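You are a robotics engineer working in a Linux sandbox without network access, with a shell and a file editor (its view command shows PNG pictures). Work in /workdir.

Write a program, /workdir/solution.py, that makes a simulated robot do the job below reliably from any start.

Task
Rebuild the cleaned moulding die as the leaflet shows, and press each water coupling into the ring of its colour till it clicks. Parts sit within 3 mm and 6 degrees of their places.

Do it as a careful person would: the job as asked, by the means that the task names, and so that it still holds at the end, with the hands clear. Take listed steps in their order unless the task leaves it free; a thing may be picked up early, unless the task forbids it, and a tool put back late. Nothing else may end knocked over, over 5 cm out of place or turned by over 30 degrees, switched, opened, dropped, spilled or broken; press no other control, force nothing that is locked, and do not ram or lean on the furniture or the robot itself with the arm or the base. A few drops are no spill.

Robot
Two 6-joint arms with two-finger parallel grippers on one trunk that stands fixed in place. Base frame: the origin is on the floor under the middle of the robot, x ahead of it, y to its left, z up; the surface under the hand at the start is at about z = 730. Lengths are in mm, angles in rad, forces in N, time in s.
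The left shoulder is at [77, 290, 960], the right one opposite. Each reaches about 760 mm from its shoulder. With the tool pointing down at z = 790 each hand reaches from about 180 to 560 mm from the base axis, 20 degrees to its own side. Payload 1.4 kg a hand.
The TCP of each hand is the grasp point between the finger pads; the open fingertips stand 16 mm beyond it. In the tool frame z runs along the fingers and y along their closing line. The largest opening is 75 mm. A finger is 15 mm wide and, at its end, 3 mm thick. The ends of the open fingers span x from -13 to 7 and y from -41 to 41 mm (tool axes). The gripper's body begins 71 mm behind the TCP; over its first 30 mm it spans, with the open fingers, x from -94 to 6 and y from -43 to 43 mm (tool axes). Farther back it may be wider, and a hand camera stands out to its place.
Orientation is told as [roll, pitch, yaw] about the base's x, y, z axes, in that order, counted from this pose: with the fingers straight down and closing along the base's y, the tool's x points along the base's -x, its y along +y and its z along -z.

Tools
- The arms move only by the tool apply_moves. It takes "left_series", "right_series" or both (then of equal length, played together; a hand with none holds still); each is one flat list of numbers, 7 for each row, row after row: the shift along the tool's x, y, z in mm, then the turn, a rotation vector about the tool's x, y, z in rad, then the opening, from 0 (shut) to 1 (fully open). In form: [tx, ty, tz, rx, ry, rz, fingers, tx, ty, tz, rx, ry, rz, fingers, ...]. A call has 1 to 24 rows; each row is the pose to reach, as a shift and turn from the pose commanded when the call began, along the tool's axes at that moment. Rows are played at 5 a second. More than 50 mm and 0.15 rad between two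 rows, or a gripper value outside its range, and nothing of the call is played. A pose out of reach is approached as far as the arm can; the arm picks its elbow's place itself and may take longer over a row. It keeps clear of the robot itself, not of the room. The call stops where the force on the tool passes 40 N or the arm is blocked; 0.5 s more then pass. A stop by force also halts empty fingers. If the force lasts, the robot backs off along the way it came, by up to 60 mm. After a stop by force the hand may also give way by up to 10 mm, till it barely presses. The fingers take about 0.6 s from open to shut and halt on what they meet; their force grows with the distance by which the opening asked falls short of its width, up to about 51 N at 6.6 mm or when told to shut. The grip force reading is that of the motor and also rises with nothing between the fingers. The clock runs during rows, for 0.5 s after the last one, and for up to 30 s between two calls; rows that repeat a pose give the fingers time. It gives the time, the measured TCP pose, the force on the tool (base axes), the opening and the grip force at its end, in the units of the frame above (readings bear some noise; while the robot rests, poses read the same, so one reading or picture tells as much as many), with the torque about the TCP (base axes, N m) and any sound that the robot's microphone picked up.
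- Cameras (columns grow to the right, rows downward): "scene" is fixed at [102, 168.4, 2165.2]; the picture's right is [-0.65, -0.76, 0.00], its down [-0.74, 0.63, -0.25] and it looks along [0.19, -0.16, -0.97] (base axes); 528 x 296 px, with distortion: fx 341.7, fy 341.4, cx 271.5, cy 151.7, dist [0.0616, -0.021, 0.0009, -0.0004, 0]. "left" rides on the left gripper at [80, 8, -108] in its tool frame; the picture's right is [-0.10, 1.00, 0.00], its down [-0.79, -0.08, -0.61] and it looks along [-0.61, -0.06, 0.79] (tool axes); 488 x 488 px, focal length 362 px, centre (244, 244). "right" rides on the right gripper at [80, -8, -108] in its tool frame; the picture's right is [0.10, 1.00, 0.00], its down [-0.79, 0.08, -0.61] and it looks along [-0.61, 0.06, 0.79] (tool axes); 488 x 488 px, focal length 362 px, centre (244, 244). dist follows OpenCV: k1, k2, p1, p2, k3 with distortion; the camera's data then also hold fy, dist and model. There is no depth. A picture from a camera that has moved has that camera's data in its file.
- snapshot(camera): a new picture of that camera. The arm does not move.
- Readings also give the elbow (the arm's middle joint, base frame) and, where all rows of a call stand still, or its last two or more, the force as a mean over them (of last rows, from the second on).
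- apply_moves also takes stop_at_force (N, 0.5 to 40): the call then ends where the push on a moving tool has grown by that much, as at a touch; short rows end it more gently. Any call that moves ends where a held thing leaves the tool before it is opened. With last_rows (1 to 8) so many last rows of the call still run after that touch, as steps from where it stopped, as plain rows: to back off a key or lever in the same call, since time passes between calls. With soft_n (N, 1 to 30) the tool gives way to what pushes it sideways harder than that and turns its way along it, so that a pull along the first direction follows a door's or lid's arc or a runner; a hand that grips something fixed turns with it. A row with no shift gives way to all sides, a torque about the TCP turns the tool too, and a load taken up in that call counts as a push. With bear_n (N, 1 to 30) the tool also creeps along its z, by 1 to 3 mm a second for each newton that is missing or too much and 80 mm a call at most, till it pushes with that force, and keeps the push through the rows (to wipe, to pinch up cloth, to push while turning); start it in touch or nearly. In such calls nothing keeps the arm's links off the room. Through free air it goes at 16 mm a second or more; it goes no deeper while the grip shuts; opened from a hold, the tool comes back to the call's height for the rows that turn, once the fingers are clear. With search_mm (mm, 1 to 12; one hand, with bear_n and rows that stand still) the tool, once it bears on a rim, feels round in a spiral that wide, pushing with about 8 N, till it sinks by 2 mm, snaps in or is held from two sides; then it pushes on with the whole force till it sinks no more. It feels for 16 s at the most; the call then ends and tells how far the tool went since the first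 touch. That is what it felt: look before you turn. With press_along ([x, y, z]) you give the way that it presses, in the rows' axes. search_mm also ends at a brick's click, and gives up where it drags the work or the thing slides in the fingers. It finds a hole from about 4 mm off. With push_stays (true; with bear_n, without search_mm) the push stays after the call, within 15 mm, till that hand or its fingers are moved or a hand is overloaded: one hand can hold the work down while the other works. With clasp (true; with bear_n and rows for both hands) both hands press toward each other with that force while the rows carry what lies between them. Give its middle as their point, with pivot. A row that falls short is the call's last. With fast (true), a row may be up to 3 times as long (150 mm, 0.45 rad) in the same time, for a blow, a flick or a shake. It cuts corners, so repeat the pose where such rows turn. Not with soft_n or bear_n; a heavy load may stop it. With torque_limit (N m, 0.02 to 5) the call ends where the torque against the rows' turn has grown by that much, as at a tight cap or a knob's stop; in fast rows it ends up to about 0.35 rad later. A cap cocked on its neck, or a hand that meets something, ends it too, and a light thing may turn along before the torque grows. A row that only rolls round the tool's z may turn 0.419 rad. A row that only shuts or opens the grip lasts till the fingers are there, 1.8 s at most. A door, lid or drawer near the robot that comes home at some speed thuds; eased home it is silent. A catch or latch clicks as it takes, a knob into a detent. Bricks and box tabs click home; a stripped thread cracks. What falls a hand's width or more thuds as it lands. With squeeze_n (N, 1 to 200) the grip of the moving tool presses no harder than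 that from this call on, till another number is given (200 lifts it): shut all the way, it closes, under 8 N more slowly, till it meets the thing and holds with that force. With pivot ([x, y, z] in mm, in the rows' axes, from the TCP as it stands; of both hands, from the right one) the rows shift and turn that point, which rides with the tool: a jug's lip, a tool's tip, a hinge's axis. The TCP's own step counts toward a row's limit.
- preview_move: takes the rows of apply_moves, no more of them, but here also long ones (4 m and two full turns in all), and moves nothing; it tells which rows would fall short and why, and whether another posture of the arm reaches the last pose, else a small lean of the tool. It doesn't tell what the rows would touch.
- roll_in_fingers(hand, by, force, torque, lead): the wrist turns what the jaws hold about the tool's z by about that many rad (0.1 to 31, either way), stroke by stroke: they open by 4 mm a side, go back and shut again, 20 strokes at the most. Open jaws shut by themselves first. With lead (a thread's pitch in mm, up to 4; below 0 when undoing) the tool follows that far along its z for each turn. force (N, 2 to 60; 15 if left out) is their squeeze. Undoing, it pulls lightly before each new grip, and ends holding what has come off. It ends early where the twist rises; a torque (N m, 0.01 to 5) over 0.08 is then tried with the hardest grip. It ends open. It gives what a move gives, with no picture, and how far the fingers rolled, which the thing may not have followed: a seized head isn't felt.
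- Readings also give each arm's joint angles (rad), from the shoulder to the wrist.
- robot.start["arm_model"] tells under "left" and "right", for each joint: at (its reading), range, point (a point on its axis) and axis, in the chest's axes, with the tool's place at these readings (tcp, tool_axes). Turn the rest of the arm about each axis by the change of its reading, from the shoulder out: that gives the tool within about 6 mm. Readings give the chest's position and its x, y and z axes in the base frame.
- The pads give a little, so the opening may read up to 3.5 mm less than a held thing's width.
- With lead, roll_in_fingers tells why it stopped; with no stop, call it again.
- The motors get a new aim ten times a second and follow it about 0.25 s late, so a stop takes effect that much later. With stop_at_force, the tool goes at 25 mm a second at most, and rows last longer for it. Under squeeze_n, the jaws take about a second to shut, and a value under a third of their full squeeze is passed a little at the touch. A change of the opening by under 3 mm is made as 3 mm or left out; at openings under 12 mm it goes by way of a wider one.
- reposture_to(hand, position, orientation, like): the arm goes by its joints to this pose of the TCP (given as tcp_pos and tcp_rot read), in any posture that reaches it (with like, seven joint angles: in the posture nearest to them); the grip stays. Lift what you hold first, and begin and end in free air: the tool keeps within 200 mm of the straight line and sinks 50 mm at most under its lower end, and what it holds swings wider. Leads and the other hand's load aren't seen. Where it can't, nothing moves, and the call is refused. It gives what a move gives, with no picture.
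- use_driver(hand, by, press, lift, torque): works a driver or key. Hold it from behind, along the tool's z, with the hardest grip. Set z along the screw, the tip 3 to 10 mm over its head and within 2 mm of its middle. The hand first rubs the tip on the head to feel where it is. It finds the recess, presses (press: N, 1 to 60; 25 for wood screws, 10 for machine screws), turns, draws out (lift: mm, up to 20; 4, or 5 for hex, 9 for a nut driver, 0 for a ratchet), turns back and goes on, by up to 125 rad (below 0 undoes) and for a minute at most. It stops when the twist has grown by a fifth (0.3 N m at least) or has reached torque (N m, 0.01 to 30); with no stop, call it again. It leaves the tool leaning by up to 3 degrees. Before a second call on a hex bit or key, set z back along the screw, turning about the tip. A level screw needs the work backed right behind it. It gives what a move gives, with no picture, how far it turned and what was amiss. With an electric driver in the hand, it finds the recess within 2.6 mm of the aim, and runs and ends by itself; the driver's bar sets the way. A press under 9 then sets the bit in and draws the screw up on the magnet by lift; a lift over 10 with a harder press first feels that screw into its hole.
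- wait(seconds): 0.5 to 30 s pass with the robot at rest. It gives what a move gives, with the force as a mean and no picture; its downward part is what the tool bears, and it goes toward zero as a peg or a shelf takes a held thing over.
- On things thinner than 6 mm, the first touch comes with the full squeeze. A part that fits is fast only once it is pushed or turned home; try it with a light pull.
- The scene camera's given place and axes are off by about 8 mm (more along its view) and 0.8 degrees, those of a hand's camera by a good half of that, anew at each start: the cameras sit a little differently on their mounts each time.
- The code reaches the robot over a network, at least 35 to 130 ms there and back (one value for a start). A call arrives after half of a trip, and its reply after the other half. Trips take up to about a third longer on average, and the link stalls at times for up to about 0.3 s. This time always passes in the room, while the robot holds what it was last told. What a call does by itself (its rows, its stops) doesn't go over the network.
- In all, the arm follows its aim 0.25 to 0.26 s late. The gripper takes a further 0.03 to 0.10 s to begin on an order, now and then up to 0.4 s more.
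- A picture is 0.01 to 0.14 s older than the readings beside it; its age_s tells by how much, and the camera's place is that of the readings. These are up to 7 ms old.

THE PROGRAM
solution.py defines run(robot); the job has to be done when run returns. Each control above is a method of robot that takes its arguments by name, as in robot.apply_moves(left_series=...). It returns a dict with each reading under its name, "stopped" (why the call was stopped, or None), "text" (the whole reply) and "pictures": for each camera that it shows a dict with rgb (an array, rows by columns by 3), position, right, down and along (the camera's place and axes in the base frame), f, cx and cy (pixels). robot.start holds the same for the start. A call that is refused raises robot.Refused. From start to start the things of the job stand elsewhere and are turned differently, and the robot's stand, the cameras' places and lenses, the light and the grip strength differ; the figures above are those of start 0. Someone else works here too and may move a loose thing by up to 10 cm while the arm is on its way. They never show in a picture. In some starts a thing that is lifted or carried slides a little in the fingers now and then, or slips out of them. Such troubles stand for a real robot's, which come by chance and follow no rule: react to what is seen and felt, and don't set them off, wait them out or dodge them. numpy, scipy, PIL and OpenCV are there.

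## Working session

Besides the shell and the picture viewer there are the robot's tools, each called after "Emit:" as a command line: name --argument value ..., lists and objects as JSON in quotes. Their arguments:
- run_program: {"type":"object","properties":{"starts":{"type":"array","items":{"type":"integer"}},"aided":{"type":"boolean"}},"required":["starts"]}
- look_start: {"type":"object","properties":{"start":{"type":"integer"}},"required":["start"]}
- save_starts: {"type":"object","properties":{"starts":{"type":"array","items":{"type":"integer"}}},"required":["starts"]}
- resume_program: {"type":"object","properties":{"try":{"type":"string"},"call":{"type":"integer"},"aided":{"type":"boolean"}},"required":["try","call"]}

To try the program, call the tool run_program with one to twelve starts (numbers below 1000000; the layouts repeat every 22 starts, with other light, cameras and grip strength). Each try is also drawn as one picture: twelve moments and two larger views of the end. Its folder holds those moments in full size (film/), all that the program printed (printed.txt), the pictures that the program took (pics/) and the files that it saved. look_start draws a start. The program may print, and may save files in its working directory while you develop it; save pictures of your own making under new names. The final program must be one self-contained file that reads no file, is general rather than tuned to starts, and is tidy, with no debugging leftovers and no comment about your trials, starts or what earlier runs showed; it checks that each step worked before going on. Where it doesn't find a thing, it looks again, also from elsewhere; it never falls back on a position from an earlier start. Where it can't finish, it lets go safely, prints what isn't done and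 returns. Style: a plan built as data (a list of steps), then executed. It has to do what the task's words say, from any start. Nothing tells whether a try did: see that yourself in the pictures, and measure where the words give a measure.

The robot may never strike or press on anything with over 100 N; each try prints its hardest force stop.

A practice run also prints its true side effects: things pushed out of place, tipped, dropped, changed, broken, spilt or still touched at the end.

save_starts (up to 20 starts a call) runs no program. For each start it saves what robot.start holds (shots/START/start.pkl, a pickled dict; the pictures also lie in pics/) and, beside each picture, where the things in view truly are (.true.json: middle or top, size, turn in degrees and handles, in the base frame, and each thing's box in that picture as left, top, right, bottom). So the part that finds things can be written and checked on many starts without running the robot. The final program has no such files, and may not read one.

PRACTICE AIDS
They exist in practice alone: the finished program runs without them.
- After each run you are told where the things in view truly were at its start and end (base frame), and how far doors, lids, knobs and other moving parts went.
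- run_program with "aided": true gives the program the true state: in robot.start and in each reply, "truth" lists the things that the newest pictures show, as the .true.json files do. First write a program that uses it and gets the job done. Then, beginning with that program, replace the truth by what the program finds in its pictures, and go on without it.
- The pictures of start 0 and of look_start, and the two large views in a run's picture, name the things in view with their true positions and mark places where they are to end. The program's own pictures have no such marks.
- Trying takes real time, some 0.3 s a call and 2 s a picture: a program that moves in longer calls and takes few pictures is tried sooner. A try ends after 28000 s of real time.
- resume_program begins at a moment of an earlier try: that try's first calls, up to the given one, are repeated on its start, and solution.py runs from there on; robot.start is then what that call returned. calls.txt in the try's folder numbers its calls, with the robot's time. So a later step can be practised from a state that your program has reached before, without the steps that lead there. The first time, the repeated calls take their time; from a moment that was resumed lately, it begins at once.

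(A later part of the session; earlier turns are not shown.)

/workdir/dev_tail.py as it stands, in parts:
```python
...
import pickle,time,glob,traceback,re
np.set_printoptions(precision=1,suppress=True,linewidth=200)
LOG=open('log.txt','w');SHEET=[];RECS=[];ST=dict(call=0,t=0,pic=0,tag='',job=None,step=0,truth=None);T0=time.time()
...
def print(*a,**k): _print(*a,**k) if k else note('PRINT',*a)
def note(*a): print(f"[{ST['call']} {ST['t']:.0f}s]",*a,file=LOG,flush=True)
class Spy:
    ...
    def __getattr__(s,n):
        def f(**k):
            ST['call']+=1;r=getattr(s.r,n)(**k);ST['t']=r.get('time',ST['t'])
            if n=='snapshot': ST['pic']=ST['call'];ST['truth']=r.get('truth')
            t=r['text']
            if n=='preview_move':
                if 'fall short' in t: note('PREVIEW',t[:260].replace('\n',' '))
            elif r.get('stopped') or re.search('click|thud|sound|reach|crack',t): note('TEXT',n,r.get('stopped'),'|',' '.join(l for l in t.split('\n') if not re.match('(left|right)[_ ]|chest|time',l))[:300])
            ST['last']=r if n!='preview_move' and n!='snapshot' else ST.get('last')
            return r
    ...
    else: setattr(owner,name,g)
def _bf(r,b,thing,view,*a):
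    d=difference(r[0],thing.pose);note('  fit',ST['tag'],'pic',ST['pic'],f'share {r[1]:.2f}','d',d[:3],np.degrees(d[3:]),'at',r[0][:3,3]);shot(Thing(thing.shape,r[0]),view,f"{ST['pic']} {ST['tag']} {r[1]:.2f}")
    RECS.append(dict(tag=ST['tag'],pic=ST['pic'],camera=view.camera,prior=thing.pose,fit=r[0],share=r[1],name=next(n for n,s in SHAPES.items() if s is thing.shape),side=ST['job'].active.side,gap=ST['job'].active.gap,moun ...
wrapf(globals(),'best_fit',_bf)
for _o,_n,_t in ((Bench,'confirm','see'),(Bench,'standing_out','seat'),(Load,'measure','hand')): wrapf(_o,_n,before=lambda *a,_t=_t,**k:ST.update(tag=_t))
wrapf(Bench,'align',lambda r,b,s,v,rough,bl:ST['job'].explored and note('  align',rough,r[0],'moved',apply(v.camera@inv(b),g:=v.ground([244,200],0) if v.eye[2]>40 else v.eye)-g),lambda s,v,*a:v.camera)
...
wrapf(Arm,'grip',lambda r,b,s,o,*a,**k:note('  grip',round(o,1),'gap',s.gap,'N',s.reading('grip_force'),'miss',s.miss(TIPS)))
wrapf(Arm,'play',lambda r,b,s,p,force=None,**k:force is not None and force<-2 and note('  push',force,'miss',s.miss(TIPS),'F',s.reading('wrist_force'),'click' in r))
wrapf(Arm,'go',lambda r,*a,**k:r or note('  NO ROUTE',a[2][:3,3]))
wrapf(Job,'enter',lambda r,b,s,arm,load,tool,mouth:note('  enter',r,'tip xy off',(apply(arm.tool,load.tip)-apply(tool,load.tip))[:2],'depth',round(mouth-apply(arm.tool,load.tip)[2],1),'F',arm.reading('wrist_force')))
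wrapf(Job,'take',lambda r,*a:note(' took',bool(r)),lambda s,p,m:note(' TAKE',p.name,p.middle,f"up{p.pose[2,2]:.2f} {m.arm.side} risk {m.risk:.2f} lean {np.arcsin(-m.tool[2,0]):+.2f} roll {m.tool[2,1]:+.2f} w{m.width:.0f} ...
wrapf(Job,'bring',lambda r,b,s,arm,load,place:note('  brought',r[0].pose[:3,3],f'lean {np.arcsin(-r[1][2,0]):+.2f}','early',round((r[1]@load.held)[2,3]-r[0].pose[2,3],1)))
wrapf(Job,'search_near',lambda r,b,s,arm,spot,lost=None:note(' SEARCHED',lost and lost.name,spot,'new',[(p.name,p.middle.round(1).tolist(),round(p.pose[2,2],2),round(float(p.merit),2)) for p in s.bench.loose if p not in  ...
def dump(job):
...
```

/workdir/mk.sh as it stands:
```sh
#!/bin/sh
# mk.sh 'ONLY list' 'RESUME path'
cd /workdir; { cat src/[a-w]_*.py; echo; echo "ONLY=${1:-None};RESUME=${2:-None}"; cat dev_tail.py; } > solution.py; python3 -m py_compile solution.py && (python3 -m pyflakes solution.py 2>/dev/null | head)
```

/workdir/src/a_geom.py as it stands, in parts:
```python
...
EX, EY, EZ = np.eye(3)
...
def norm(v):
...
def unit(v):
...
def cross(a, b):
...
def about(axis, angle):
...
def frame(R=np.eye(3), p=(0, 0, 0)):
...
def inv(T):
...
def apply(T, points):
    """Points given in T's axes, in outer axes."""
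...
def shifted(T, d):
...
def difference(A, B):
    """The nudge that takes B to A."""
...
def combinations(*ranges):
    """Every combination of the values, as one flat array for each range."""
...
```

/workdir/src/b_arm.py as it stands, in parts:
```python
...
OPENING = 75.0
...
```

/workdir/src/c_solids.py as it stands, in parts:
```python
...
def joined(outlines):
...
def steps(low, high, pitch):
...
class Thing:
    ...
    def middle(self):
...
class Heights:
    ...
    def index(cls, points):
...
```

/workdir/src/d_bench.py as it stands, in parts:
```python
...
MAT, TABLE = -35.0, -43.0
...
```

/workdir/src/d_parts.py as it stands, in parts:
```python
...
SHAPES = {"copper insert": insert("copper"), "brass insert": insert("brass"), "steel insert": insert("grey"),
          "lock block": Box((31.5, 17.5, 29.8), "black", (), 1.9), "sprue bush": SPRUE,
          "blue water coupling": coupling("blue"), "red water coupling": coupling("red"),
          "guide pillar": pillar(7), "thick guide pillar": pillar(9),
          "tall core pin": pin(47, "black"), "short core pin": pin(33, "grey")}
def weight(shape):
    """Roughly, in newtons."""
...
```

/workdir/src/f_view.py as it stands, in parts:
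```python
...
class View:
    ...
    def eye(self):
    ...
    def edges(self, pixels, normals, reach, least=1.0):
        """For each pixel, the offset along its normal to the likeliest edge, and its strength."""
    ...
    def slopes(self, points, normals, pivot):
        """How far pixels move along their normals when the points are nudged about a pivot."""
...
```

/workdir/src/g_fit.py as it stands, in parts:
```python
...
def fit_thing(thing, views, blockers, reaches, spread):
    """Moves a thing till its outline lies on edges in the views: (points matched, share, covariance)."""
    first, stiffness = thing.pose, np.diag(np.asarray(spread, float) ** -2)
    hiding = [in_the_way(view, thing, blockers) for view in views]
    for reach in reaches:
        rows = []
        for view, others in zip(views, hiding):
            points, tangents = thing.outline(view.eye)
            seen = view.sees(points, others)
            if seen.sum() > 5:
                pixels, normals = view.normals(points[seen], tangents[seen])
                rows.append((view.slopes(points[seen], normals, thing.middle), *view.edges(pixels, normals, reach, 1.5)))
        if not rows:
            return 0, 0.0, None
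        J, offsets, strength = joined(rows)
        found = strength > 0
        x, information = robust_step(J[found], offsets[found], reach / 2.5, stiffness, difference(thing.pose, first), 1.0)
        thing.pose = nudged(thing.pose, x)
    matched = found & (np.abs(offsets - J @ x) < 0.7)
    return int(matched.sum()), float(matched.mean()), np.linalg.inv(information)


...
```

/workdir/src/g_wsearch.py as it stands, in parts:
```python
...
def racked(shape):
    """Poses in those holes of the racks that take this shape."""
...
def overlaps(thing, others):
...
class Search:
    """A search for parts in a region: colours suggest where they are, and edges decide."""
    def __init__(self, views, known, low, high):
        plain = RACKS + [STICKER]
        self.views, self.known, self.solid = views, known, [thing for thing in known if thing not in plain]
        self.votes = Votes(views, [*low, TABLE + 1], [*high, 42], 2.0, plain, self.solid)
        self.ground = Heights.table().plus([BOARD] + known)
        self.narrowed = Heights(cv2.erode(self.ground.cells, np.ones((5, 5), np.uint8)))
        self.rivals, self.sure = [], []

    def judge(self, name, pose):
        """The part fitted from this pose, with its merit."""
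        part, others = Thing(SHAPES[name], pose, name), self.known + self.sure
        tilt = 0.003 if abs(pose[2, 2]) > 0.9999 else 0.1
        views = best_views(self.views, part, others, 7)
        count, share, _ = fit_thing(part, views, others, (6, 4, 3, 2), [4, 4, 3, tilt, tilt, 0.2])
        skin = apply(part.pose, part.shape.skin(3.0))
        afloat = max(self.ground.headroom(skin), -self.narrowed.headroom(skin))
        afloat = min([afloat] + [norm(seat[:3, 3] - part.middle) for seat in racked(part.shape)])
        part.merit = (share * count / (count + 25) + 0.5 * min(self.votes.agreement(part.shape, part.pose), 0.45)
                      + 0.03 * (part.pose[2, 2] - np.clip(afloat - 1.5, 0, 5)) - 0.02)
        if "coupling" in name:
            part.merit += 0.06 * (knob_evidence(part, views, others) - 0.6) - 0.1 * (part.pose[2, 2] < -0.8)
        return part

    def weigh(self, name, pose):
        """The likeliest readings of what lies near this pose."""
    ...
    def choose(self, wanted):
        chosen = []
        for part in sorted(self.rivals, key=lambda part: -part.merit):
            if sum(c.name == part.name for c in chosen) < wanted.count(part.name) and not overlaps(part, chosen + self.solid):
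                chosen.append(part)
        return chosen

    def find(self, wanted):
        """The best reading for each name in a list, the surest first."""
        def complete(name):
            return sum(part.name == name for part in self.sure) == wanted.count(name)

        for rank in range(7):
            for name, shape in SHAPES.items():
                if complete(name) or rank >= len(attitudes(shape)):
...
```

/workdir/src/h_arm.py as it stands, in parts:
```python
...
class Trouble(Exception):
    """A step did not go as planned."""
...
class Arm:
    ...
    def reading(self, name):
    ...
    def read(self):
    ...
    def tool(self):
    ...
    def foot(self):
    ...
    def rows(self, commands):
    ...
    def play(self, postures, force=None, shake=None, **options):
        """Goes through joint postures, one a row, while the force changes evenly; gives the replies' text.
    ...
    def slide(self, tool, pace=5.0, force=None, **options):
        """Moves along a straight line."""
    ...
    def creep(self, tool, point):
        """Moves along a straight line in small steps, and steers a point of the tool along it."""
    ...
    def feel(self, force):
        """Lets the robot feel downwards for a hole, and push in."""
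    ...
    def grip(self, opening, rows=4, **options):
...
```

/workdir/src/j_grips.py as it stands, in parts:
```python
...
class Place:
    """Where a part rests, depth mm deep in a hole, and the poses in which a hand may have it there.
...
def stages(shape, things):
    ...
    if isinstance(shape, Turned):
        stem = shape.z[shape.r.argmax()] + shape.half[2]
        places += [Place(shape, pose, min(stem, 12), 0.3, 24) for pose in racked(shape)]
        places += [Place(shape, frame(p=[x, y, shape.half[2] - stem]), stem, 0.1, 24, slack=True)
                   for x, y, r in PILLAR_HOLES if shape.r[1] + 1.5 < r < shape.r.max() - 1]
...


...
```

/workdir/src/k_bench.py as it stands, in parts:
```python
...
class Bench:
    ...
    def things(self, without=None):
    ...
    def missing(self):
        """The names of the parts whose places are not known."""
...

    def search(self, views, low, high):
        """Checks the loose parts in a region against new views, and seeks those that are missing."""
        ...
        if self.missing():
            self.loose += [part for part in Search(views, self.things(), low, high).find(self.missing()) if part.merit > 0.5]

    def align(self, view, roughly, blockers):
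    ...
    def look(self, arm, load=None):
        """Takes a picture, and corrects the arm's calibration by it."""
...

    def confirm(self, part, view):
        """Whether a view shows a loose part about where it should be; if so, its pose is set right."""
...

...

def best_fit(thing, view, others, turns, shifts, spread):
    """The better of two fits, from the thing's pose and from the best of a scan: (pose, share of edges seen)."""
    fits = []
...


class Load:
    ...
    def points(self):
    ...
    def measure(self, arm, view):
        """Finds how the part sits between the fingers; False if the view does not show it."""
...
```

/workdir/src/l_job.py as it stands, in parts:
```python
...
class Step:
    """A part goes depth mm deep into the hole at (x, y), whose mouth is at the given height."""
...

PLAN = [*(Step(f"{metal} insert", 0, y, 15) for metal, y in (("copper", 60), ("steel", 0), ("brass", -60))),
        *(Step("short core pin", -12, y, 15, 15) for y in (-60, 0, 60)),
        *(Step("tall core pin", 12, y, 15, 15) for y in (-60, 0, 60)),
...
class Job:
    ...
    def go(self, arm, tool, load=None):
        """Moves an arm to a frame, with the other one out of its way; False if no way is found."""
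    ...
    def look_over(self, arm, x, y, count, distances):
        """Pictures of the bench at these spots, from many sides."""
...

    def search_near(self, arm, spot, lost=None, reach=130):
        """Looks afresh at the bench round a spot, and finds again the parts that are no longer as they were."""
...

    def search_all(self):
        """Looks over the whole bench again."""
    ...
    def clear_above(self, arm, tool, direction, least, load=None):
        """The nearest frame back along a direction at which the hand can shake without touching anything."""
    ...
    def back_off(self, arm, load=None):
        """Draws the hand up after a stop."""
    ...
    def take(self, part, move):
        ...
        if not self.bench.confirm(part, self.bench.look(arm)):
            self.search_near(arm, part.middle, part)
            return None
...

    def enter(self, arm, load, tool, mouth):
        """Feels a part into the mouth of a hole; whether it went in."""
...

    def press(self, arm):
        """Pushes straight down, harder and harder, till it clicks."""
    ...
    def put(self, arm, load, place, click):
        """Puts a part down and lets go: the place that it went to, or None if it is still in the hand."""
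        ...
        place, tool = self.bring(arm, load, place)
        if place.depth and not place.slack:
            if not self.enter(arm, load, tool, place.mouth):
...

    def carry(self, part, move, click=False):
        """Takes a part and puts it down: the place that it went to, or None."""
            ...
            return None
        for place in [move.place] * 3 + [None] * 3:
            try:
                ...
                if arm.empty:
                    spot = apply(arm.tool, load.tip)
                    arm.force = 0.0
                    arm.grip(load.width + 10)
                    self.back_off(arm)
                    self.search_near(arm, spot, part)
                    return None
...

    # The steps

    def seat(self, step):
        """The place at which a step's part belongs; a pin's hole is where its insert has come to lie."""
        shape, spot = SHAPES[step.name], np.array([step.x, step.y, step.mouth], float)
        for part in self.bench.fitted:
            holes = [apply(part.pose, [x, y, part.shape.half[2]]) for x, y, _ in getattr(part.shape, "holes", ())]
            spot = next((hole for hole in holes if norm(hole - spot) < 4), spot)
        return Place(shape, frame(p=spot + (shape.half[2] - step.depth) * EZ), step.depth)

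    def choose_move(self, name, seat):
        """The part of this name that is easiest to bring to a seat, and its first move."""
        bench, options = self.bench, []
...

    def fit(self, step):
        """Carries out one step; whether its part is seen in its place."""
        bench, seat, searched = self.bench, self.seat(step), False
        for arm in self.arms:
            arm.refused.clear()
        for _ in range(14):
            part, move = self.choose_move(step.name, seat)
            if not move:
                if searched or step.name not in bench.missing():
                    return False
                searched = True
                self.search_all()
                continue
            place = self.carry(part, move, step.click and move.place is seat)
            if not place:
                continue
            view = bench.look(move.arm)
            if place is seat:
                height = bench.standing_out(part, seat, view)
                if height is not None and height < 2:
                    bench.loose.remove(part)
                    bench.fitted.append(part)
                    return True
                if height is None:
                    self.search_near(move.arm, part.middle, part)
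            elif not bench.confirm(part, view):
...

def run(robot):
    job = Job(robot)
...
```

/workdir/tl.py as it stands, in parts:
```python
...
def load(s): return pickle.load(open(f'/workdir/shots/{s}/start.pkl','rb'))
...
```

```bash
cd /workdir && python3 - <<'EOF'
s=open('src/l_job.py').read()
s=s.replace('''Step(f"{metal} insert", 0, y, 15)''','''Step(f"{metal} insert", 0, y, 16)''').replace("-12, y, 15, 15)","-12, y, 15, 14)").replace(" 12, y, 15, 15)"," 12, y, 15, 14)")
a=s.index('    def search_near(self');b=s.index('    def search_all')
s=s[:a]+'''    def search_near(self, arm, lost, reach=130):
        """Looks afresh at the bench round a part that is no longer as it was, and finds again what is missing."""
        bench, spot = self.bench, lost.middle[:2]
        x, y = combinations(*[c + steps(-reach, reach, 26) for c in spot])
        near = (np.hypot(x - spot[0], y - spot[1]) < reach) & (x > -230) & (x < 215)
        arm.opening = OPENING
        views = self.look_over(arm, x[near], y[near], 7, [220, 290])
        bench.loose.remove(lost)
        bench.search(views, np.maximum(spot - reach - 20, [-230, -600]), spot + reach + 20, lost)

'''+s[b:]
s=s.replace("self.search_near(arm, part.middle, part)","self.search_near(arm, part)").replace("self.search_near(move.arm, part.middle, part)","self.search_near(move.arm, part)")
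s=s.replace('''                    spot = apply(arm.tool, load.tip)
                    arm.force = 0.0
''','''                    part.pose, arm.force = arm.tool @ load.held, 0.0
''').replace("self.search_near(arm, spot, part)","self.search_near(arm, part)")
a=s.index('    def enter(self');b=s.index('    def press(self')
s=s[:a]+'''    def enter(self, arm, load, tool, place):
        """Feels a part into a hole, till the tool is as low as this frame has it; whether it got there."""
        def short():
            return apply(arm.tool, load.tip)[2] - bottom

        bottom, light = apply(tool, load.tip)[2], arm.force
        arm.creep(shifted(tool, (place.mouth + 1 - bottom) * EZ), load.tip)
        arm.slide(shifted(tool, max(place.mouth - 7 - bottom, 0) * EZ), 2)
        if short() < place.mouth - bottom - 4:
            arm.slide(shifted(tool, -EZ), 3)
        if short() > 1:
            arm.play([arm.posture] * 4, light - 3.5)
        if short() > 2:
            arm.play([arm.posture] * 2, light)
            arm.feel(10)
        if short() > 2:
            load.measure(arm, self.bench.look(arm, load))
        return short() < 2 and (arm.tool @ load.held)[2, 2] > 0.994

'''+s[b:]
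a=s.index('        if place.depth and not place.slack:');b=s.index('    def carry(self')
s=s[:a]+'''        if place.slack or not place.depth:
            arm.creep(tool, load.tip)
        elif click and place is wanted:
            if not self.enter(arm, load, shifted(tool, (place.depth - 7) * EZ), place):
                raise Trouble(f"the {part.name} does not go in")
            self.press(arm)
        elif not self.enter(arm, load, tool, place):
            raise Trouble(f"the {part.name} does not go in")
        if place.depth and not place.slack:
            arm.trim = np.zeros(6)
            arm.play([arm.q] * 2, 0.0)
        else:
            arm.play([arm.posture] * 2, 0.0)
        part.pose = frame((place.pose if place.slack else tool @ load.held)[:3, :3], place.pose[:3, 3])
        arm.grip(load.width + 10, 3)
        self.back_off(arm)
        return place

'''+s[b:]
a=s.index('        for place in [move.place] * 3');b=s.index('    # The steps')
s=s[:a]+'''        pick = arm.aim
        for place in [move.place] * 3 + [None] * 2:
            try:
                arm.play([arm.posture] * 2, weight(part.shape))
                arm.slide(shifted(arm.aim, load.rise * EZ), 6)
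                return self.put(arm, load, place, click)
            except Trouble as trouble:
                print(trouble)
                if arm.empty:
                    break
        else:
            with contextlib.suppress(Trouble):
                self.go(arm, self.clear_above(arm, pick, EZ, 5, load), load)
        part.pose, arm.force = arm.tool @ load.held, 0.0
        arm.grip(load.width + 10)
        self.back_off(arm)
        self.search_near(arm, part)
        return None

'''+s[b:]
a=s.index('    def seat(self');b=s.index('    def choose_move')
s=s[:a]+'''    def seat(self, step):
        """The place at which a step's part belongs; a pin's hole is where its insert has come to lie."""
        shape, spot = SHAPES[step.name], np.array([step.x, step.y, step.mouth], float)
        for part in self.bench.fitted:
            for x, y, _ in getattr(part.shape, "holes", ()):
                off = apply(part.pose, [x, y, part.shape.half[2]]) - spot
                spot += np.clip(off, -0.5, 0.5) * [0.6, 0.6, 0] * (norm(off) < 5)
        return Place(shape, frame(p=spot + (shape.half[2] - step.depth) * EZ), step.depth)

'''+s[b:]
a=s.index('    def fit(self');b=s.index('def run(')
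s=s[:a]+'''    def fit(self, step):
        """Carries out one step; whether its part is seen in its place."""
        bench, seat, searched = self.bench, self.seat(step), False
        for arm in self.arms:
            arm.refused.clear()
        for _ in range(12):
            part, move = self.choose_move(step.name, seat)
            if not move:
                if searched or step.name not in bench.missing():
                    return False
                searched = True
                self.search_all()
                continue
            place = self.carry(part, move, step.click and move.place is seat)
            if place and not bench.confirm(part, bench.look(move.arm), place):
                self.search_near(move.arm, part)
            if bench.accept(step.name, seat):
                return True
        return False


'''+s[b:]
open('src/l_job.py','w').write(s)

s=open('src/k_bench.py').read()
s=s.replace("def search(self, views, low, high):","def search(self, views, low, high, lost=None):")
s=s.replace('''            self.loose += [part for part in Search(views, self.things(), low, high).find(self.missing()) if part.merit > 0.5]
''','''            search = Search(views, self.things(), low, high)
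            self.loose += [part for part in search.find(self.missing(), lost) if part.merit > 0.5]
''')
a=s.index('    def confirm(self');b=s.index('def best_fit')
s=s[:a]+'''    def confirm(self, part, view, place=None):
        """Whether a view shows a loose part about where it should be; if so, its pose is set right."""
        if place and place.depth and not place.slack:
            turns, shifts, spread = np.eye(3)[None], steps(-1, place.depth, 0.7)[:, None] * EZ, [0.4, 0.4, 2, 0.01, 0.01, 0.02]
        else:
            upright = isinstance(part.shape, Turned) and part.pose[2, 2] > 0.995
            x, y = combinations(steps(-7, 7, 1), steps(-7, 7, 1))
            turns, shifts = about(EZ, [0] if upright else steps(-0.3, 0.3, 0.075)), np.c_[x, y, 0 * x]
            spread = [4, 4, 0.4, 0.012, 0.012, 0.1]
        seen, share = best_fit(part, view, self.things(part), turns, shifts, spread)
        if share > 0.55:
            part.pose = seen
        return share > 0.55

    def accept(self, name, seat):
        """Whether a part of this name sits at a seat; it then counts as fitted."""
        for part in self.loose:
            off = part.middle - seat.pose[:3, 3]
            if part.name == name and norm(off[:2]) < 2.2 and off[2] < 2 and part.pose[2, 2] > 0.996:
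                self.loose.remove(part)
                self.fitted.append(part)
                part.pose = shifted(part.pose, -off[2] * EZ)
                return True
        return False


'''+s[b:]
open('src/k_bench.py','w').write(s)

s=open('src/g_fit.py').read()
s=s.replace('''                rows.append((view.slopes(points[seen], normals, thing.middle), *view.edges(pixels, normals, reach, 1.5)))
''','''                tolerance = np.full(len(pixels), max(0.7, 0.45 * view.lens.f / norm(view.eye - thing.middle)))
                rows.append((view.slopes(points[seen], normals, thing.middle), *view.edges(pixels, normals, reach, 1.5), tolerance))
''').replace("J, offsets, strength = joined(rows)","J, offsets, strength, tolerance = joined(rows)").replace("< 0.7)\n    return int","< tolerance)\n    return int")
open('src/g_fit.py','w').write(s)

s=open('src/g_wsearch.py').read()
s=s.replace('''    def find(self, wanted):
        """The best reading for each name in a list, the surest first."""
''','''    def find(self, wanted, hint=None):
        """The best reading for each name in a list, the surest first; hint is a part as it was last known."""
''').replace('''        for rank in range(7):
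''','''        self.rivals += self.weigh(hint.name, hint.pose) if hint else []
        for rank in range(7):
''')
s=s.replace("        afloat = min([afloat] + [norm(seat[:3, 3] - part.middle) for seat in racked(part.shape)])\n","        afloat = min([afloat] + [norm(seat[:3, 3] - part.middle) for seat in racked(part.shape) + self.hinted])\n")
s=s.replace("self.rivals, self.sure = [], []","self.rivals, self.sure, self.hinted = [], [], []").replace("        self.rivals += self.weigh(hint.name, hint.pose) if hint else []\n","        if hint:\n            self.hinted = [hint.pose]\n            self.rivals += self.weigh(hint.name, hint.pose)\n")
s=s.replace("and not overlaps(part, chosen + self.solid):","and not overlaps(part, chosen + self.solid * (part.merit < 0.5 or not self.hinted or norm(self.hinted[0][:3, 3] - part.middle) > 8)):")
open('src/g_wsearch.py','w').write(s)

s=open('src/j_grips.py').read()
s=s.replace('''        stem = shape.z[shape.r.argmax()] + shape.half[2]
''','''        stem = shape.z[shape.r.argmax()] + shape.half[2]
        places += [Place(shape, frame(p=[-150, y, MAT + shape.half[2]]), risk=0.8, spins=24) for y in range(-150, 151, 60)]
''')
open('src/j_grips.py','w').write(s)

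s=open('dev_tail.py').read()
s=s.replace("((Bench,'confirm','see'),(Bench,'standing_out','seat'),(Load,'measure','hand'))","((Bench,'confirm','see'),(Load,'measure','hand'))")
s=s.replace("lambda r,b,s,arm,load,tool,mouth:note('  enter',r,'tip xy off',(apply(arm.tool,load.tip)-apply(tool,load.tip))[:2],'depth',round(mouth-apply","lambda r,b,s,arm,load,tool,place:note('  enter',r,'tip xy off',(apply(arm.tool,load.tip)-apply(tool,load.tip))[:2],'depth',round(place.mouth-apply")
s=s.replace("lambda r,b,s,arm,spot,lost=None:note(' SEARCHED',lost and lost.name,spot,","lambda r,b,s,arm,lost:note(' SEARCHED',lost.name,lost.middle,").replace("round(p.pose[2,2],2)","round(float(p.pose[2,2]),2)")
s=s.replace("force is not None and force<-2 and note('  push',force,","force is not None and force<b-2.9 and force!=0 and note('  push',round(force,1),").replace("s.reading('wrist_force'),'click' in r))","s.reading('wrist_force'),'click' in r),lambda s,*a,**k:s.force)")
s=s.replace('''def _bf(r,b,thing,view,*a):
    d=difference(r[0],thing.pose);note('  fit',ST['tag'],'pic',ST['pic'],f'share {r[1]:.2f}','d',d[:3],np.degrees(d[3:]),'at',r[0][:3,3]);''','''def die_at():
    d=np.mean([inv(a.cal.foot(a.cal.x))[:2,3] for a in ST['job'].arms],0);return np.r_[np.round((d-[28,20])/50)*50+[28,20],773]
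def versus(name,pose):
    T=[(norm(np.array(t['centre'])-die_at()-pose[:3,3]),i) for i,t in enumerate(ST['truth'] or []) if t['name']==name]
    if not T: return ''
    t=ST['truth'][min(T)[1]];e=pose[:3,3]-(np.array(t['centre'])-die_at());h=unit(-ST['job'].active.tool[:3,0]*[1,1,0])
    return f"ERR {np.array([e@h,e@cross(EZ,h),e[2]])} tilt {np.degrees(np.arccos(np.clip(pose[2,2],-1,1))):.0f}/{t['tilt']}"
def _bf(r,b,thing,view,*a):
    name=next(n for n,s in SHAPES.items() if s is thing.shape);W=ST['job'].active.tool@r[0] if ST['tag']=='hand' else r[0]
    d=difference(r[0],thing.pose);note('  fit',ST['tag'],'pic',ST['pic'],f'share {r[1]:.2f}','d',d[:3],np.degrees(d[3:]),'at',r[0][:3,3],versus(name,W));''').replace("truth=ST['truth']))","truth=ST['truth'],tool=ST['job'].active.tool,die=die_at(),rgb=view.rgb))")
s=s.replace("ST['pic']=ST['call'];","ST['pic']=ST['call'];")
s=s.replace("np.set_printoptions(precision=1,suppress=True,linewidth=200)","np.set_printoptions(precision=1,suppress=True,linewidth=200,formatter=dict(float=lambda x:f'{x:.1f}'))")
open('dev_tail.py','w').write(s)
EOF
grep -n "overlaps(part, chosen" src/g_wsearch.py; ./mk.sh && echo ok; (for i in $(seq 1 40); do sleep 20; top -bn1 | head -12 | tail -6 | cut -c1-90; done > top.txt 2>&1 &)
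```

```text
128:            if sum(c.name == part.name for c in chosen) < wanted.count(part.name) and not overlaps(part, chosen + self.solid * (part.merit < 0.5 or not self.hinted or norm(self.hinted[0][:3, 3] - part.middle) > 8)):
ok
```

Emit:
run_program --starts '[0,1,2,3,5,6]' --aided true

```text
start 0: the program ran to its end; ended at 200 s after 154 calls; force stops 0; side effects: none; picture: runs/016_start0/film.png
truly, at the start (base frame, mm): copper insert middle [328.0, 180.0, 753.0], turned -90.0 degrees; short core pin middle [446.0, 126.0, 754.0], turned 155.0 degrees; tall core pin middle [486.0, 362.0, 761.0], turned 138.0 degrees; steel insert middle [387.0, 381.0, 753.0], turned 103.0 degrees; tall core pin middle [523.0, 176.0, 761.0], turned -25.0 degrees; brass insert middle [541.0, 267.0, 753.0], turned 38.0 degrees; tall core pin middle [522.0, 208.0, 761.0], turned 151.0 degrees; thick guide pillar middle [507.0, -189.0, 774.0], turned -173.0 degrees; guide pillar middle [546.0, -145.0, 774.0], turned -105.0 degrees; guide pillar middle [576.0, -227.0, 766.0], turned -102.0 degrees; guide pillar middle [550.0, -429.0, 774.0], turned 8.0 degrees; lock block middle [323.0, -320.0, 753.0], turned -90.0 degrees; lock block middle [323.0, -380.0, 753.0], turned -90.0 degrees; sprue bush middle [323.0, -245.0, 754.0], turned -90.0 degrees; blue water coupling middle [576.0, -279.0, 739.0], turned -47.0 degrees; red water coupling middle [532.0, -275.0, 747.0], turned 126.0 degrees
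truly, at the end (base frame, mm): copper insert middle [328.0, 180.0, 753.0], turned -90.0 degrees; short core pin middle [446.0, 126.0, 754.0], turned 155.0 degrees; steel insert middle [387.0, 381.0, 753.0], turned 103.0 degrees; short core pin middle [229.0, 133.0, 746.0], turned 171.0 degrees; tall core pin middle [523.0, 176.0, 761.0], turned -25.0 degrees; brass insert middle [541.0, 267.0, 753.0], turned 38.0 degrees; tall core pin middle [522.0, 208.0, 761.0], turned 151.0 degrees; thick guide pillar middle [507.0, -189.0, 774.0], turned -173.0 degrees; guide pillar middle [546.0, -145.0, 774.0], turned -105.0 degrees; guide pillar middle [576.0, -227.0, 766.0], turned -102.0 degrees; guide pillar middle [550.0, -429.0, 774.0], turned 8.0 degrees; lock block middle [323.0, -320.0, 753.0], turned -90.0 degrees; lock block middle [323.0, -380.0, 753.0], turned -90.0 degrees; sprue bush middle [323.0, -245.0, 754.0], turned -90.0 degrees; blue water coupling middle [576.0, -279.0, 739.0], turned -47.0 degrees; red water coupling middle [532.0, -275.0, 747.0], turned 126.0 degrees
 overlaps(part, chosen + self.solid * (part.merit < 0.5 or not self.hinted or norm(self.hinted[0][:3, 3] - part.middle) > 8)):
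                                                                                                          ~~~~~~~~~~~^~~~~~~~~~~~~~~~~~~~~~~~~~~~~~~~~~~~~~~~~~~~~~~~~~~~~~~~~~~~~~~~~~~~~~~~~~~~~~~~~~~~~~~~
TypeError: can't multiply sequence by non-int of type 'numpy.bool'

 real 159

start 1: the program ran to its end; ended at 193 s after 153 calls; force stops 0; side effects: none; picture: runs/016_start1/film.png
truly, at the start (base frame, mm): copper insert middle [539.0, 229.0, 753.0], turned 35.0 degrees; tall core pin middle [411.0, 361.0, 761.0], turned -29.0 degrees; steel insert middle [475.0, 376.0, 753.0], turned -156.0 degrees; short core pin middle [341.0, 388.0, 754.0], turned 11.0 degrees; tall core pin middle [452.0, 180.0, 761.0], turned -5.0 degrees; brass insert middle [328.0, 260.0, 753.0], turned -90.0 degrees; tall core pin middle [256.0, 398.0, 753.0], turned -88.0 degrees; thick guide pillar middle [488.0, -340.0, 775.0], turned -90.0 degrees; guide pillar middle [533.0, -55.0, 774.0], turned -96.0 degrees; guide pillar middle [567.0, -182.0, 766.0], turned -12.0 degrees; guide pillar middle [448.0, -383.0, 774.0], turned -118.0 degrees; lock block middle [536.0, -338.0, 753.0], turned 8.0 degrees; lock block middle [458.0, -441.0, 753.0], turned -53.0 degrees; sprue bush middle [567.0, -287.0, 745.0], turned 115.0 degrees; blue water coupling middle [551.0, -108.0, 746.0], turned -60.0 degrees; red water coupling middle [462.0, -198.0, 747.0], turned -75.0 degrees
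truly, at the end (base frame, mm): copper insert middle [539.0, 229.0, 753.0], turned 35.0 degrees; short core pin middle [262.0, 357.0, 754.0], turned 80.0 degrees; tall core pin middle [411.0, 361.0, 761.0], turned -29.0 degrees; steel insert middle [475.0, 376.0, 753.0], turned -156.0 degrees; tall core pin middle [452.0, 180.0, 761.0], turned -5.0 degrees; brass insert middle [328.0, 260.0, 753.0], turned -90.0 degrees; tall core pin middle [256.0, 398.0, 753.0], turned -88.0 degrees; thick guide pillar middle [488.0, -340.0, 775.0], turned -90.0 degrees; guide pillar middle [533.0, -55.0, 774.0], turned -96.0 degrees; guide pillar middle [567.0, -182.0, 766.0], turned -12.0 degrees; guide pillar middle [448.0, -383.0, 774.0], turned -118.0 degrees; lock block middle [536.0, -338.0, 753.0], turned 8.0 degrees; lock block middle [458.0, -441.0, 753.0], turned -53.0 degrees; sprue bush middle [567.0, -287.0, 745.0], turned 115.0 degrees; blue water coupling middle [551.0, -108.0, 746.0], turned -60.0 degrees; red water coupling middle [462.0, -198.0, 747.0], turned -75.0 degrees
 overlaps(part, chosen + self.solid * (part.merit < 0.5 or not self.hinted or norm(self.hinted[0][:3, 3] - part.middle) > 8)):
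                                                                                                          ~~~~~~~~~~~^~~~~~~~~~~~~~~~~~~~~~~~~~~~~~~~~~~~~~~~~~~~~~~~~~~~~~~~~~~~~~~~~~~~~~~~~~~~~~~~~~~~~~~~
TypeError: can't multiply sequence by non-int of type 'numpy.bool'

 real 159

start 2: the program ran to its end; ended at 201 s after 148 calls; force stops 0; side effects: none; picture: runs/016_start2/film.png
truly, at the start (base frame, mm): copper insert middle [278.0, 230.0, 753.0], turned -90.0 degrees; short core pin middle [307.0, 423.0, 754.0], turned -50.0 degrees; steel insert middle [482.0, 415.0, 753.0], turned 45.0 degrees; short core pin middle [235.0, 408.0, 754.0], turned -12.0 degrees; tall core pin middle [397.0, 433.0, 761.0], turned -12.0 degrees; brass insert middle [493.0, 227.0, 753.0], turned -164.0 degrees; short core pin middle [391.0, 201.0, 754.0], turned 152.0 degrees; tall core pin middle [362.0, 468.0, 736.0], turned 0.0 degrees; thick guide pillar middle [407.0, -248.0, 774.0], turned 53.0 degrees; guide pillar middle [503.0, -285.0, 774.0], turned -70.0 degrees; guide pillar middle [475.0, -157.0, 774.0], turned 0.0 degrees; guide pillar middle [473.0, -384.0, 774.0], turned 162.0 degrees; lock block middle [273.0, -270.0, 753.0], turned -90.0 degrees; lock block middle [507.0, -346.0, 753.0], turned -90.0 degrees; sprue bush middle [273.0, -195.0, 754.0], turned -90.0 degrees; blue water coupling middle [494.0, -243.0, 747.0], turned -6.0 degrees
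truly, at the end (base frame, mm): copper insert middle [278.0, 230.0, 753.0], turned -90.0 degrees; short core pin middle [307.0, 423.0, 754.0], turned -50.0 degrees; tall core pin middle [499.0, 309.0, 761.0], turned -154.0 degrees; steel insert middle [482.0, 415.0, 753.0], turned 45.0 degrees; short core pin middle [235.0, 408.0, 754.0], turned -12.0 degrees; tall core pin middle [397.0, 433.0, 761.0], turned -12.0 degrees; brass insert middle [493.0, 227.0, 753.0], turned -164.0 degrees; short core pin middle [391.0, 201.0, 754.0], turned 152.0 degrees; tall core pin middle [362.0, 468.0, 736.0], turned 0.0 degrees; thick guide pillar middle [407.0, -248.0, 774.0], turned 53.0 degrees; guide pillar middle [503.0, -285.0, 774.0], turned -70.0 degrees; guide pillar middle [475.0, -157.0, 774.0], turned 0.0 degrees; guide pillar middle [473.0, -384.0, 774.0], turned 162.0 degrees; lock block middle [273.0, -270.0, 753.0], turned -90.0 degrees; lock block middle [507.0, -346.0, 753.0], turned -90.0 degrees; sprue bush middle [273.0, -195.0, 754.0], turned -90.0 degrees
 overlaps(part, chosen + self.solid * (part.merit < 0.5 or not self.hinted or norm(self.hinted[0][:3, 3] - part.middle) > 8)):
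                                                                                                          ~~~~~~~~~~~^~~~~~~~~~~~~~~~~~~~~~~~~~~~~~~~~~~~~~~~~~~~~~~~~~~~~~~~~~~~~~~~~~~~~~~~~~~~~~~~~~~~~~~~
TypeError: can't multiply sequence by non-int of type 'numpy.bool'

 real 155

start 3: the program ran to its end; ended at 192 s after 152 calls; force stops 0; side effects: none; picture: runs/016_start3/film.png
truly, at the start (base frame, mm): copper insert middle [328.0, 130.0, 753.0], turned -90.0 degrees; short core pin middle [448.0, 289.0, 754.0], turned -55.0 degrees; tall core pin middle [424.0, 123.0, 761.0], turned 131.0 degrees; steel insert middle [328.0, 290.0, 753.0], turned -90.0 degrees; short core pin middle [395.0, 348.0, 746.0], turned 157.0 degrees; tall core pin middle [585.0, 215.0, 736.0], turned -96.0 degrees; brass insert middle [448.0, 336.0, 753.0], turned 8.0 degrees; short core pin middle [482.0, 105.0, 754.0], turned 148.0 degrees; tall core pin middle [565.0, 294.0, 753.0], turned -137.0 degrees; thick guide pillar middle [537.0, -225.0, 774.0], turned 109.0 degrees; guide pillar middle [449.0, -347.0, 774.0], turned -62.0 degrees; guide pillar middle [605.0, -87.0, 740.0], turned -88.0 degrees; guide pillar middle [531.0, -443.0, 774.0], turned -128.0 degrees; lock block middle [441.0, -408.0, 753.0], turned 10.0 degrees; lock block middle [457.0, -509.0, 750.0], turned -148.0 degrees; sprue bush middle [465.0, -301.0, 756.0], turned 13.0 degrees
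truly, at the end (base frame, mm): copper insert middle [328.0, 130.0, 753.0], turned -90.0 degrees; short core pin middle [448.0, 289.0, 754.0], turned -55.0 degrees; tall core pin middle [424.0, 123.0, 761.0], turned 131.0 degrees; steel insert middle [328.0, 290.0, 753.0], turned -90.0 degrees; short core pin middle [395.0, 348.0, 746.0], turned 157.0 degrees; tall core pin middle [585.0, 215.0, 736.0], turned -96.0 degrees; brass insert middle [448.0, 336.0, 753.0], turned 8.0 degrees; tall core pin middle [565.0, 294.0, 753.0], turned -137.0 degrees; thick guide pillar middle [537.0, -225.0, 774.0], turned 109.0 degrees; guide pillar middle [449.0, -347.0, 774.0], turned -62.0 degrees; guide pillar middle [605.0, -87.0, 740.0], turned -88.0 degrees; guide pillar middle [531.0, -443.0, 774.0], turned -128.0 degrees; lock block middle [441.0, -408.0, 753.0], turned 10.0 degrees; lock block middle [457.0, -509.0, 750.0], turned -148.0 degrees; sprue bush middle [465.0, -301.0, 756.0], turned 13.0 degrees; blue water coupling middle [573.0, -286.0, 738.0], turned 131.0 degrees
 overlaps(part, chosen + self.solid * (part.merit < 0.5 or not self.hinted or norm(self.hinted[0][:3, 3] - part.middle) > 8)):
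                                                                                                          ~~~~~~~~~~~^~~~~~~~~~~~~~~~~~~~~~~~~~~~~~~~~~~~~~~~~~~~~~~~~~~~~~~~~~~~~~~~~~~~~~~~~~~~~~~~~~~~~~~~
TypeError: can't multiply sequence by non-int of type 'numpy.bool'

 real 156

start 5: the program ran to its end; ended at 194 s after 154 calls; force stops 0; side effects: none; picture: runs/016_start5/film.png
truly, at the start (base frame, mm): copper insert middle [486.0, 162.0, 753.0], turned 1.0 degrees; short core pin middle [205.0, 360.0, 754.0], turned 32.0 degrees; tall core pin middle [480.0, 217.0, 761.0], turned -15.0 degrees; steel insert middle [278.0, 340.0, 753.0], turned -90.0 degrees; short core pin middle [366.0, 389.0, 754.0], turned 178.0 degrees; tall core pin middle [442.0, 344.0, 761.0], turned 93.0 degrees; brass insert middle [415.0, 161.0, 753.0], turned -169.0 degrees; short core pin middle [513.0, 392.0, 746.0], turned -127.0 degrees; tall core pin middle [505.0, 95.0, 761.0], turned -92.0 degrees; thick guide pillar middle [556.0, -250.0, 766.0], turned 44.0 degrees; guide pillar middle [532.0, -149.0, 766.0], turned -175.0 degrees; guide pillar middle [486.0, -156.0, 774.0], turned 12.0 degrees; guide pillar middle [382.0, -460.0, 766.0], turned -95.0 degrees; lock block middle [483.0, -263.0, 753.0], turned -158.0 degrees; lock block middle [402.0, -398.0, 753.0], turned -21.0 degrees; sprue bush middle [273.0, -245.0, 754.0], turned -90.0 degrees
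truly, at the end (base frame, mm): copper insert middle [486.0, 162.0, 753.0], turned 1.0 degrees; short core pin middle [205.0, 360.0, 754.0], turned 32.0 degrees; tall core pin middle [480.0, 217.0, 761.0], turned -15.0 degrees; steel insert middle [278.0, 340.0, 753.0], turned -90.0 degrees; short core pin middle [366.0, 389.0, 754.0], turned 178.0 degrees; tall core pin middle [442.0, 344.0, 761.0], turned 93.0 degrees; brass insert middle [415.0, 161.0, 753.0], turned -169.0 degrees; short core pin middle [513.0, 392.0, 746.0], turned -127.0 degrees; tall core pin middle [505.0, 95.0, 761.0], turned -92.0 degrees; thick guide pillar middle [556.0, -250.0, 766.0], turned 44.0 degrees; guide pillar middle [532.0, -149.0, 766.0], turned -175.0 degrees; guide pillar middle [486.0, -156.0, 774.0], turned 12.0 degrees; guide pillar middle [382.0, -460.0, 766.0], turned -95.0 degrees; lock block middle [483.0, -263.0, 753.0], turned -158.0 degrees; lock block middle [402.0, -398.0, 753.0], turned -21.0 degrees; sprue bush middle [273.0, -245.0, 754.0], turned -90.0 degrees
 overlaps(part, chosen + self.solid * (part.merit < 0.5 or not self.hinted or norm(self.hinted[0][:3, 3] - part.middle) > 8)):
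                                                                                                          ~~~~~~~~~~~^~~~~~~~~~~~~~~~~~~~~~~~~~~~~~~~~~~~~~~~~~~~~~~~~~~~~~~~~~~~~~~~~~~~~~~~~~~~~~~~~~~~~~~~
TypeError: can't multiply sequence by non-int of type 'numpy.bool'

 real 162

start 6: the program ran to its end; ended at 178 s after 141 calls; force stops 0; side effects: none; picture: runs/016_start6/film.png
truly, at the start (base frame, mm): copper insert middle [278.0, 230.0, 753.0], turned -90.0 degrees; short core pin middle [489.0, 338.0, 754.0], turned -142.0 degrees; tall core pin middle [433.0, 215.0, 761.0], turned -72.0 degrees; steel insert middle [200.0, 438.0, 753.0], turned 11.0 degrees; tall core pin middle [516.0, 209.0, 753.0], turned -179.0 degrees; brass insert middle [477.0, 402.0, 753.0], turned -152.0 degrees; short core pin middle [478.0, 199.0, 754.0], turned 162.0 degrees; tall core pin middle [536.0, 127.0, 736.0], turned 90.0 degrees; thick guide pillar middle [387.0, -284.0, 774.0], turned -85.0 degrees; guide pillar middle [489.0, -27.0, 774.0], turned 63.0 degrees; guide pillar middle [500.0, -160.0, 774.0], turned 72.0 degrees; guide pillar middle [504.0, -453.0, 740.0], turned 4.0 degrees; lock block middle [500.0, -297.0, 753.0], turned 125.0 degrees; lock block middle [412.0, -364.0, 753.0], turned -98.0 degrees; sprue bush middle [383.0, -147.0, 753.0], turned 48.0 degrees; blue water coupling middle [383.0, -206.0, 746.0], turned -1.0 degrees
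truly, at the end (base frame, mm): copper insert middle [278.0, 230.0, 753.0], turned -90.0 degrees; short core pin middle [489.0, 338.0, 754.0], turned -142.0 degrees; tall core pin middle [433.0, 215.0, 761.0], turned -72.0 degrees; steel insert middle [200.0, 438.0, 753.0], turned 11.0 degrees; short core pin middle [386.0, 421.0, 754.0], turned 114.0 degrees; tall core pin middle [516.0, 209.0, 753.0], turned -179.0 degrees; brass insert middle [477.0, 402.0, 753.0], turned -152.0 degrees; short core pin middle [478.0, 199.0, 754.0], turned 162.0 degrees; tall core pin middle [536.0, 127.0, 736.0], turned 90.0 degrees; thick guide pillar middle [387.0, -284.0, 774.0], turned -85.0 degrees; guide pillar middle [489.0, -27.0, 774.0], turned 63.0 degrees; guide pillar middle [500.0, -160.0, 774.0], turned 72.0 degrees; guide pillar middle [504.0, -453.0, 740.0], turned 4.0 degrees; lock block middle [500.0, -297.0, 753.0], turned 125.0 degrees; lock block middle [412.0, -364.0, 753.0], turned -98.0 degrees; sprue bush middle [383.0, -147.0, 753.0], turned 48.0 degrees
      ~~~~~~^^^^^^^^^^^^^^^^^^^^^^
  File "solution.py", line 2058, in g
    r=f(*a,**k)
  File "solution.py", line 1243, in go
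    self.play(postures)
    ~~~~~~~~~^^^^^^^^^^
  File "solution.py", line 2058, in g
    r=f(*a,**k)
  File "solution.py", line 1197, in play
    raise Trouble(f"the {self.side} arm: {self.reply['stopped'] or 'fell short'}")
<run_path>.Trouble: the right arm: fell short

 real 135
```

```bash
cd /workdir && ls && wc -l src/*.py dev_tail.py dv.py && cat mk.sh
```

```text
__pycache__
an2.py
an3.py
an4.py
an5.py
cache
cal0.txt
calib_run.py
dev_tail.py
dv.py
evald.py
exp1.py
exp2.py
exp3.py
fing.py
fing2.py
fitgen.py
lay.py
meanpics.pkl
mk.sh
mounts.pkl
o1
o2
old
p1
p2
pics
probe.py
prof.py
recal.py
runs
shots
solution.py
src
start0
survey_run.py
t1.py
t2.py
t3.py
t4.py
t5.py
t6.py
tl.py
top.txt
truth.pkl
truthfit.py
v
   106 src/a_geom.py
   149 src/b_arm.py
   213 src/c_solids.py
    46 src/d_bench.py
    37 src/d_parts.py
    61 src/e_hand.py
   173 src/f_view.py
    59 src/g_fit.py
   104 src/g_votes.py
   152 src/g_wsearch.py
   216 src/h_arm.py
    45 src/i_look.py
   192 src/j_grips.py
   121 src/k_bench.py
   346 src/l_job.py
    93 dev_tail.py
    74 dv.py
  2187 total
#!/bin/sh
# mk.sh 'ONLY list' 'RESUME path'
cd /workdir; { cat src/[a-w]_*.py; echo; echo "ONLY=${1:-None};RESUME=${2:-None}"; cat dev_tail.py; } > solution.py; python3 -m py_compile solution.py && (python3 -m pyflakes solution.py 2>/dev/null | head)
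```

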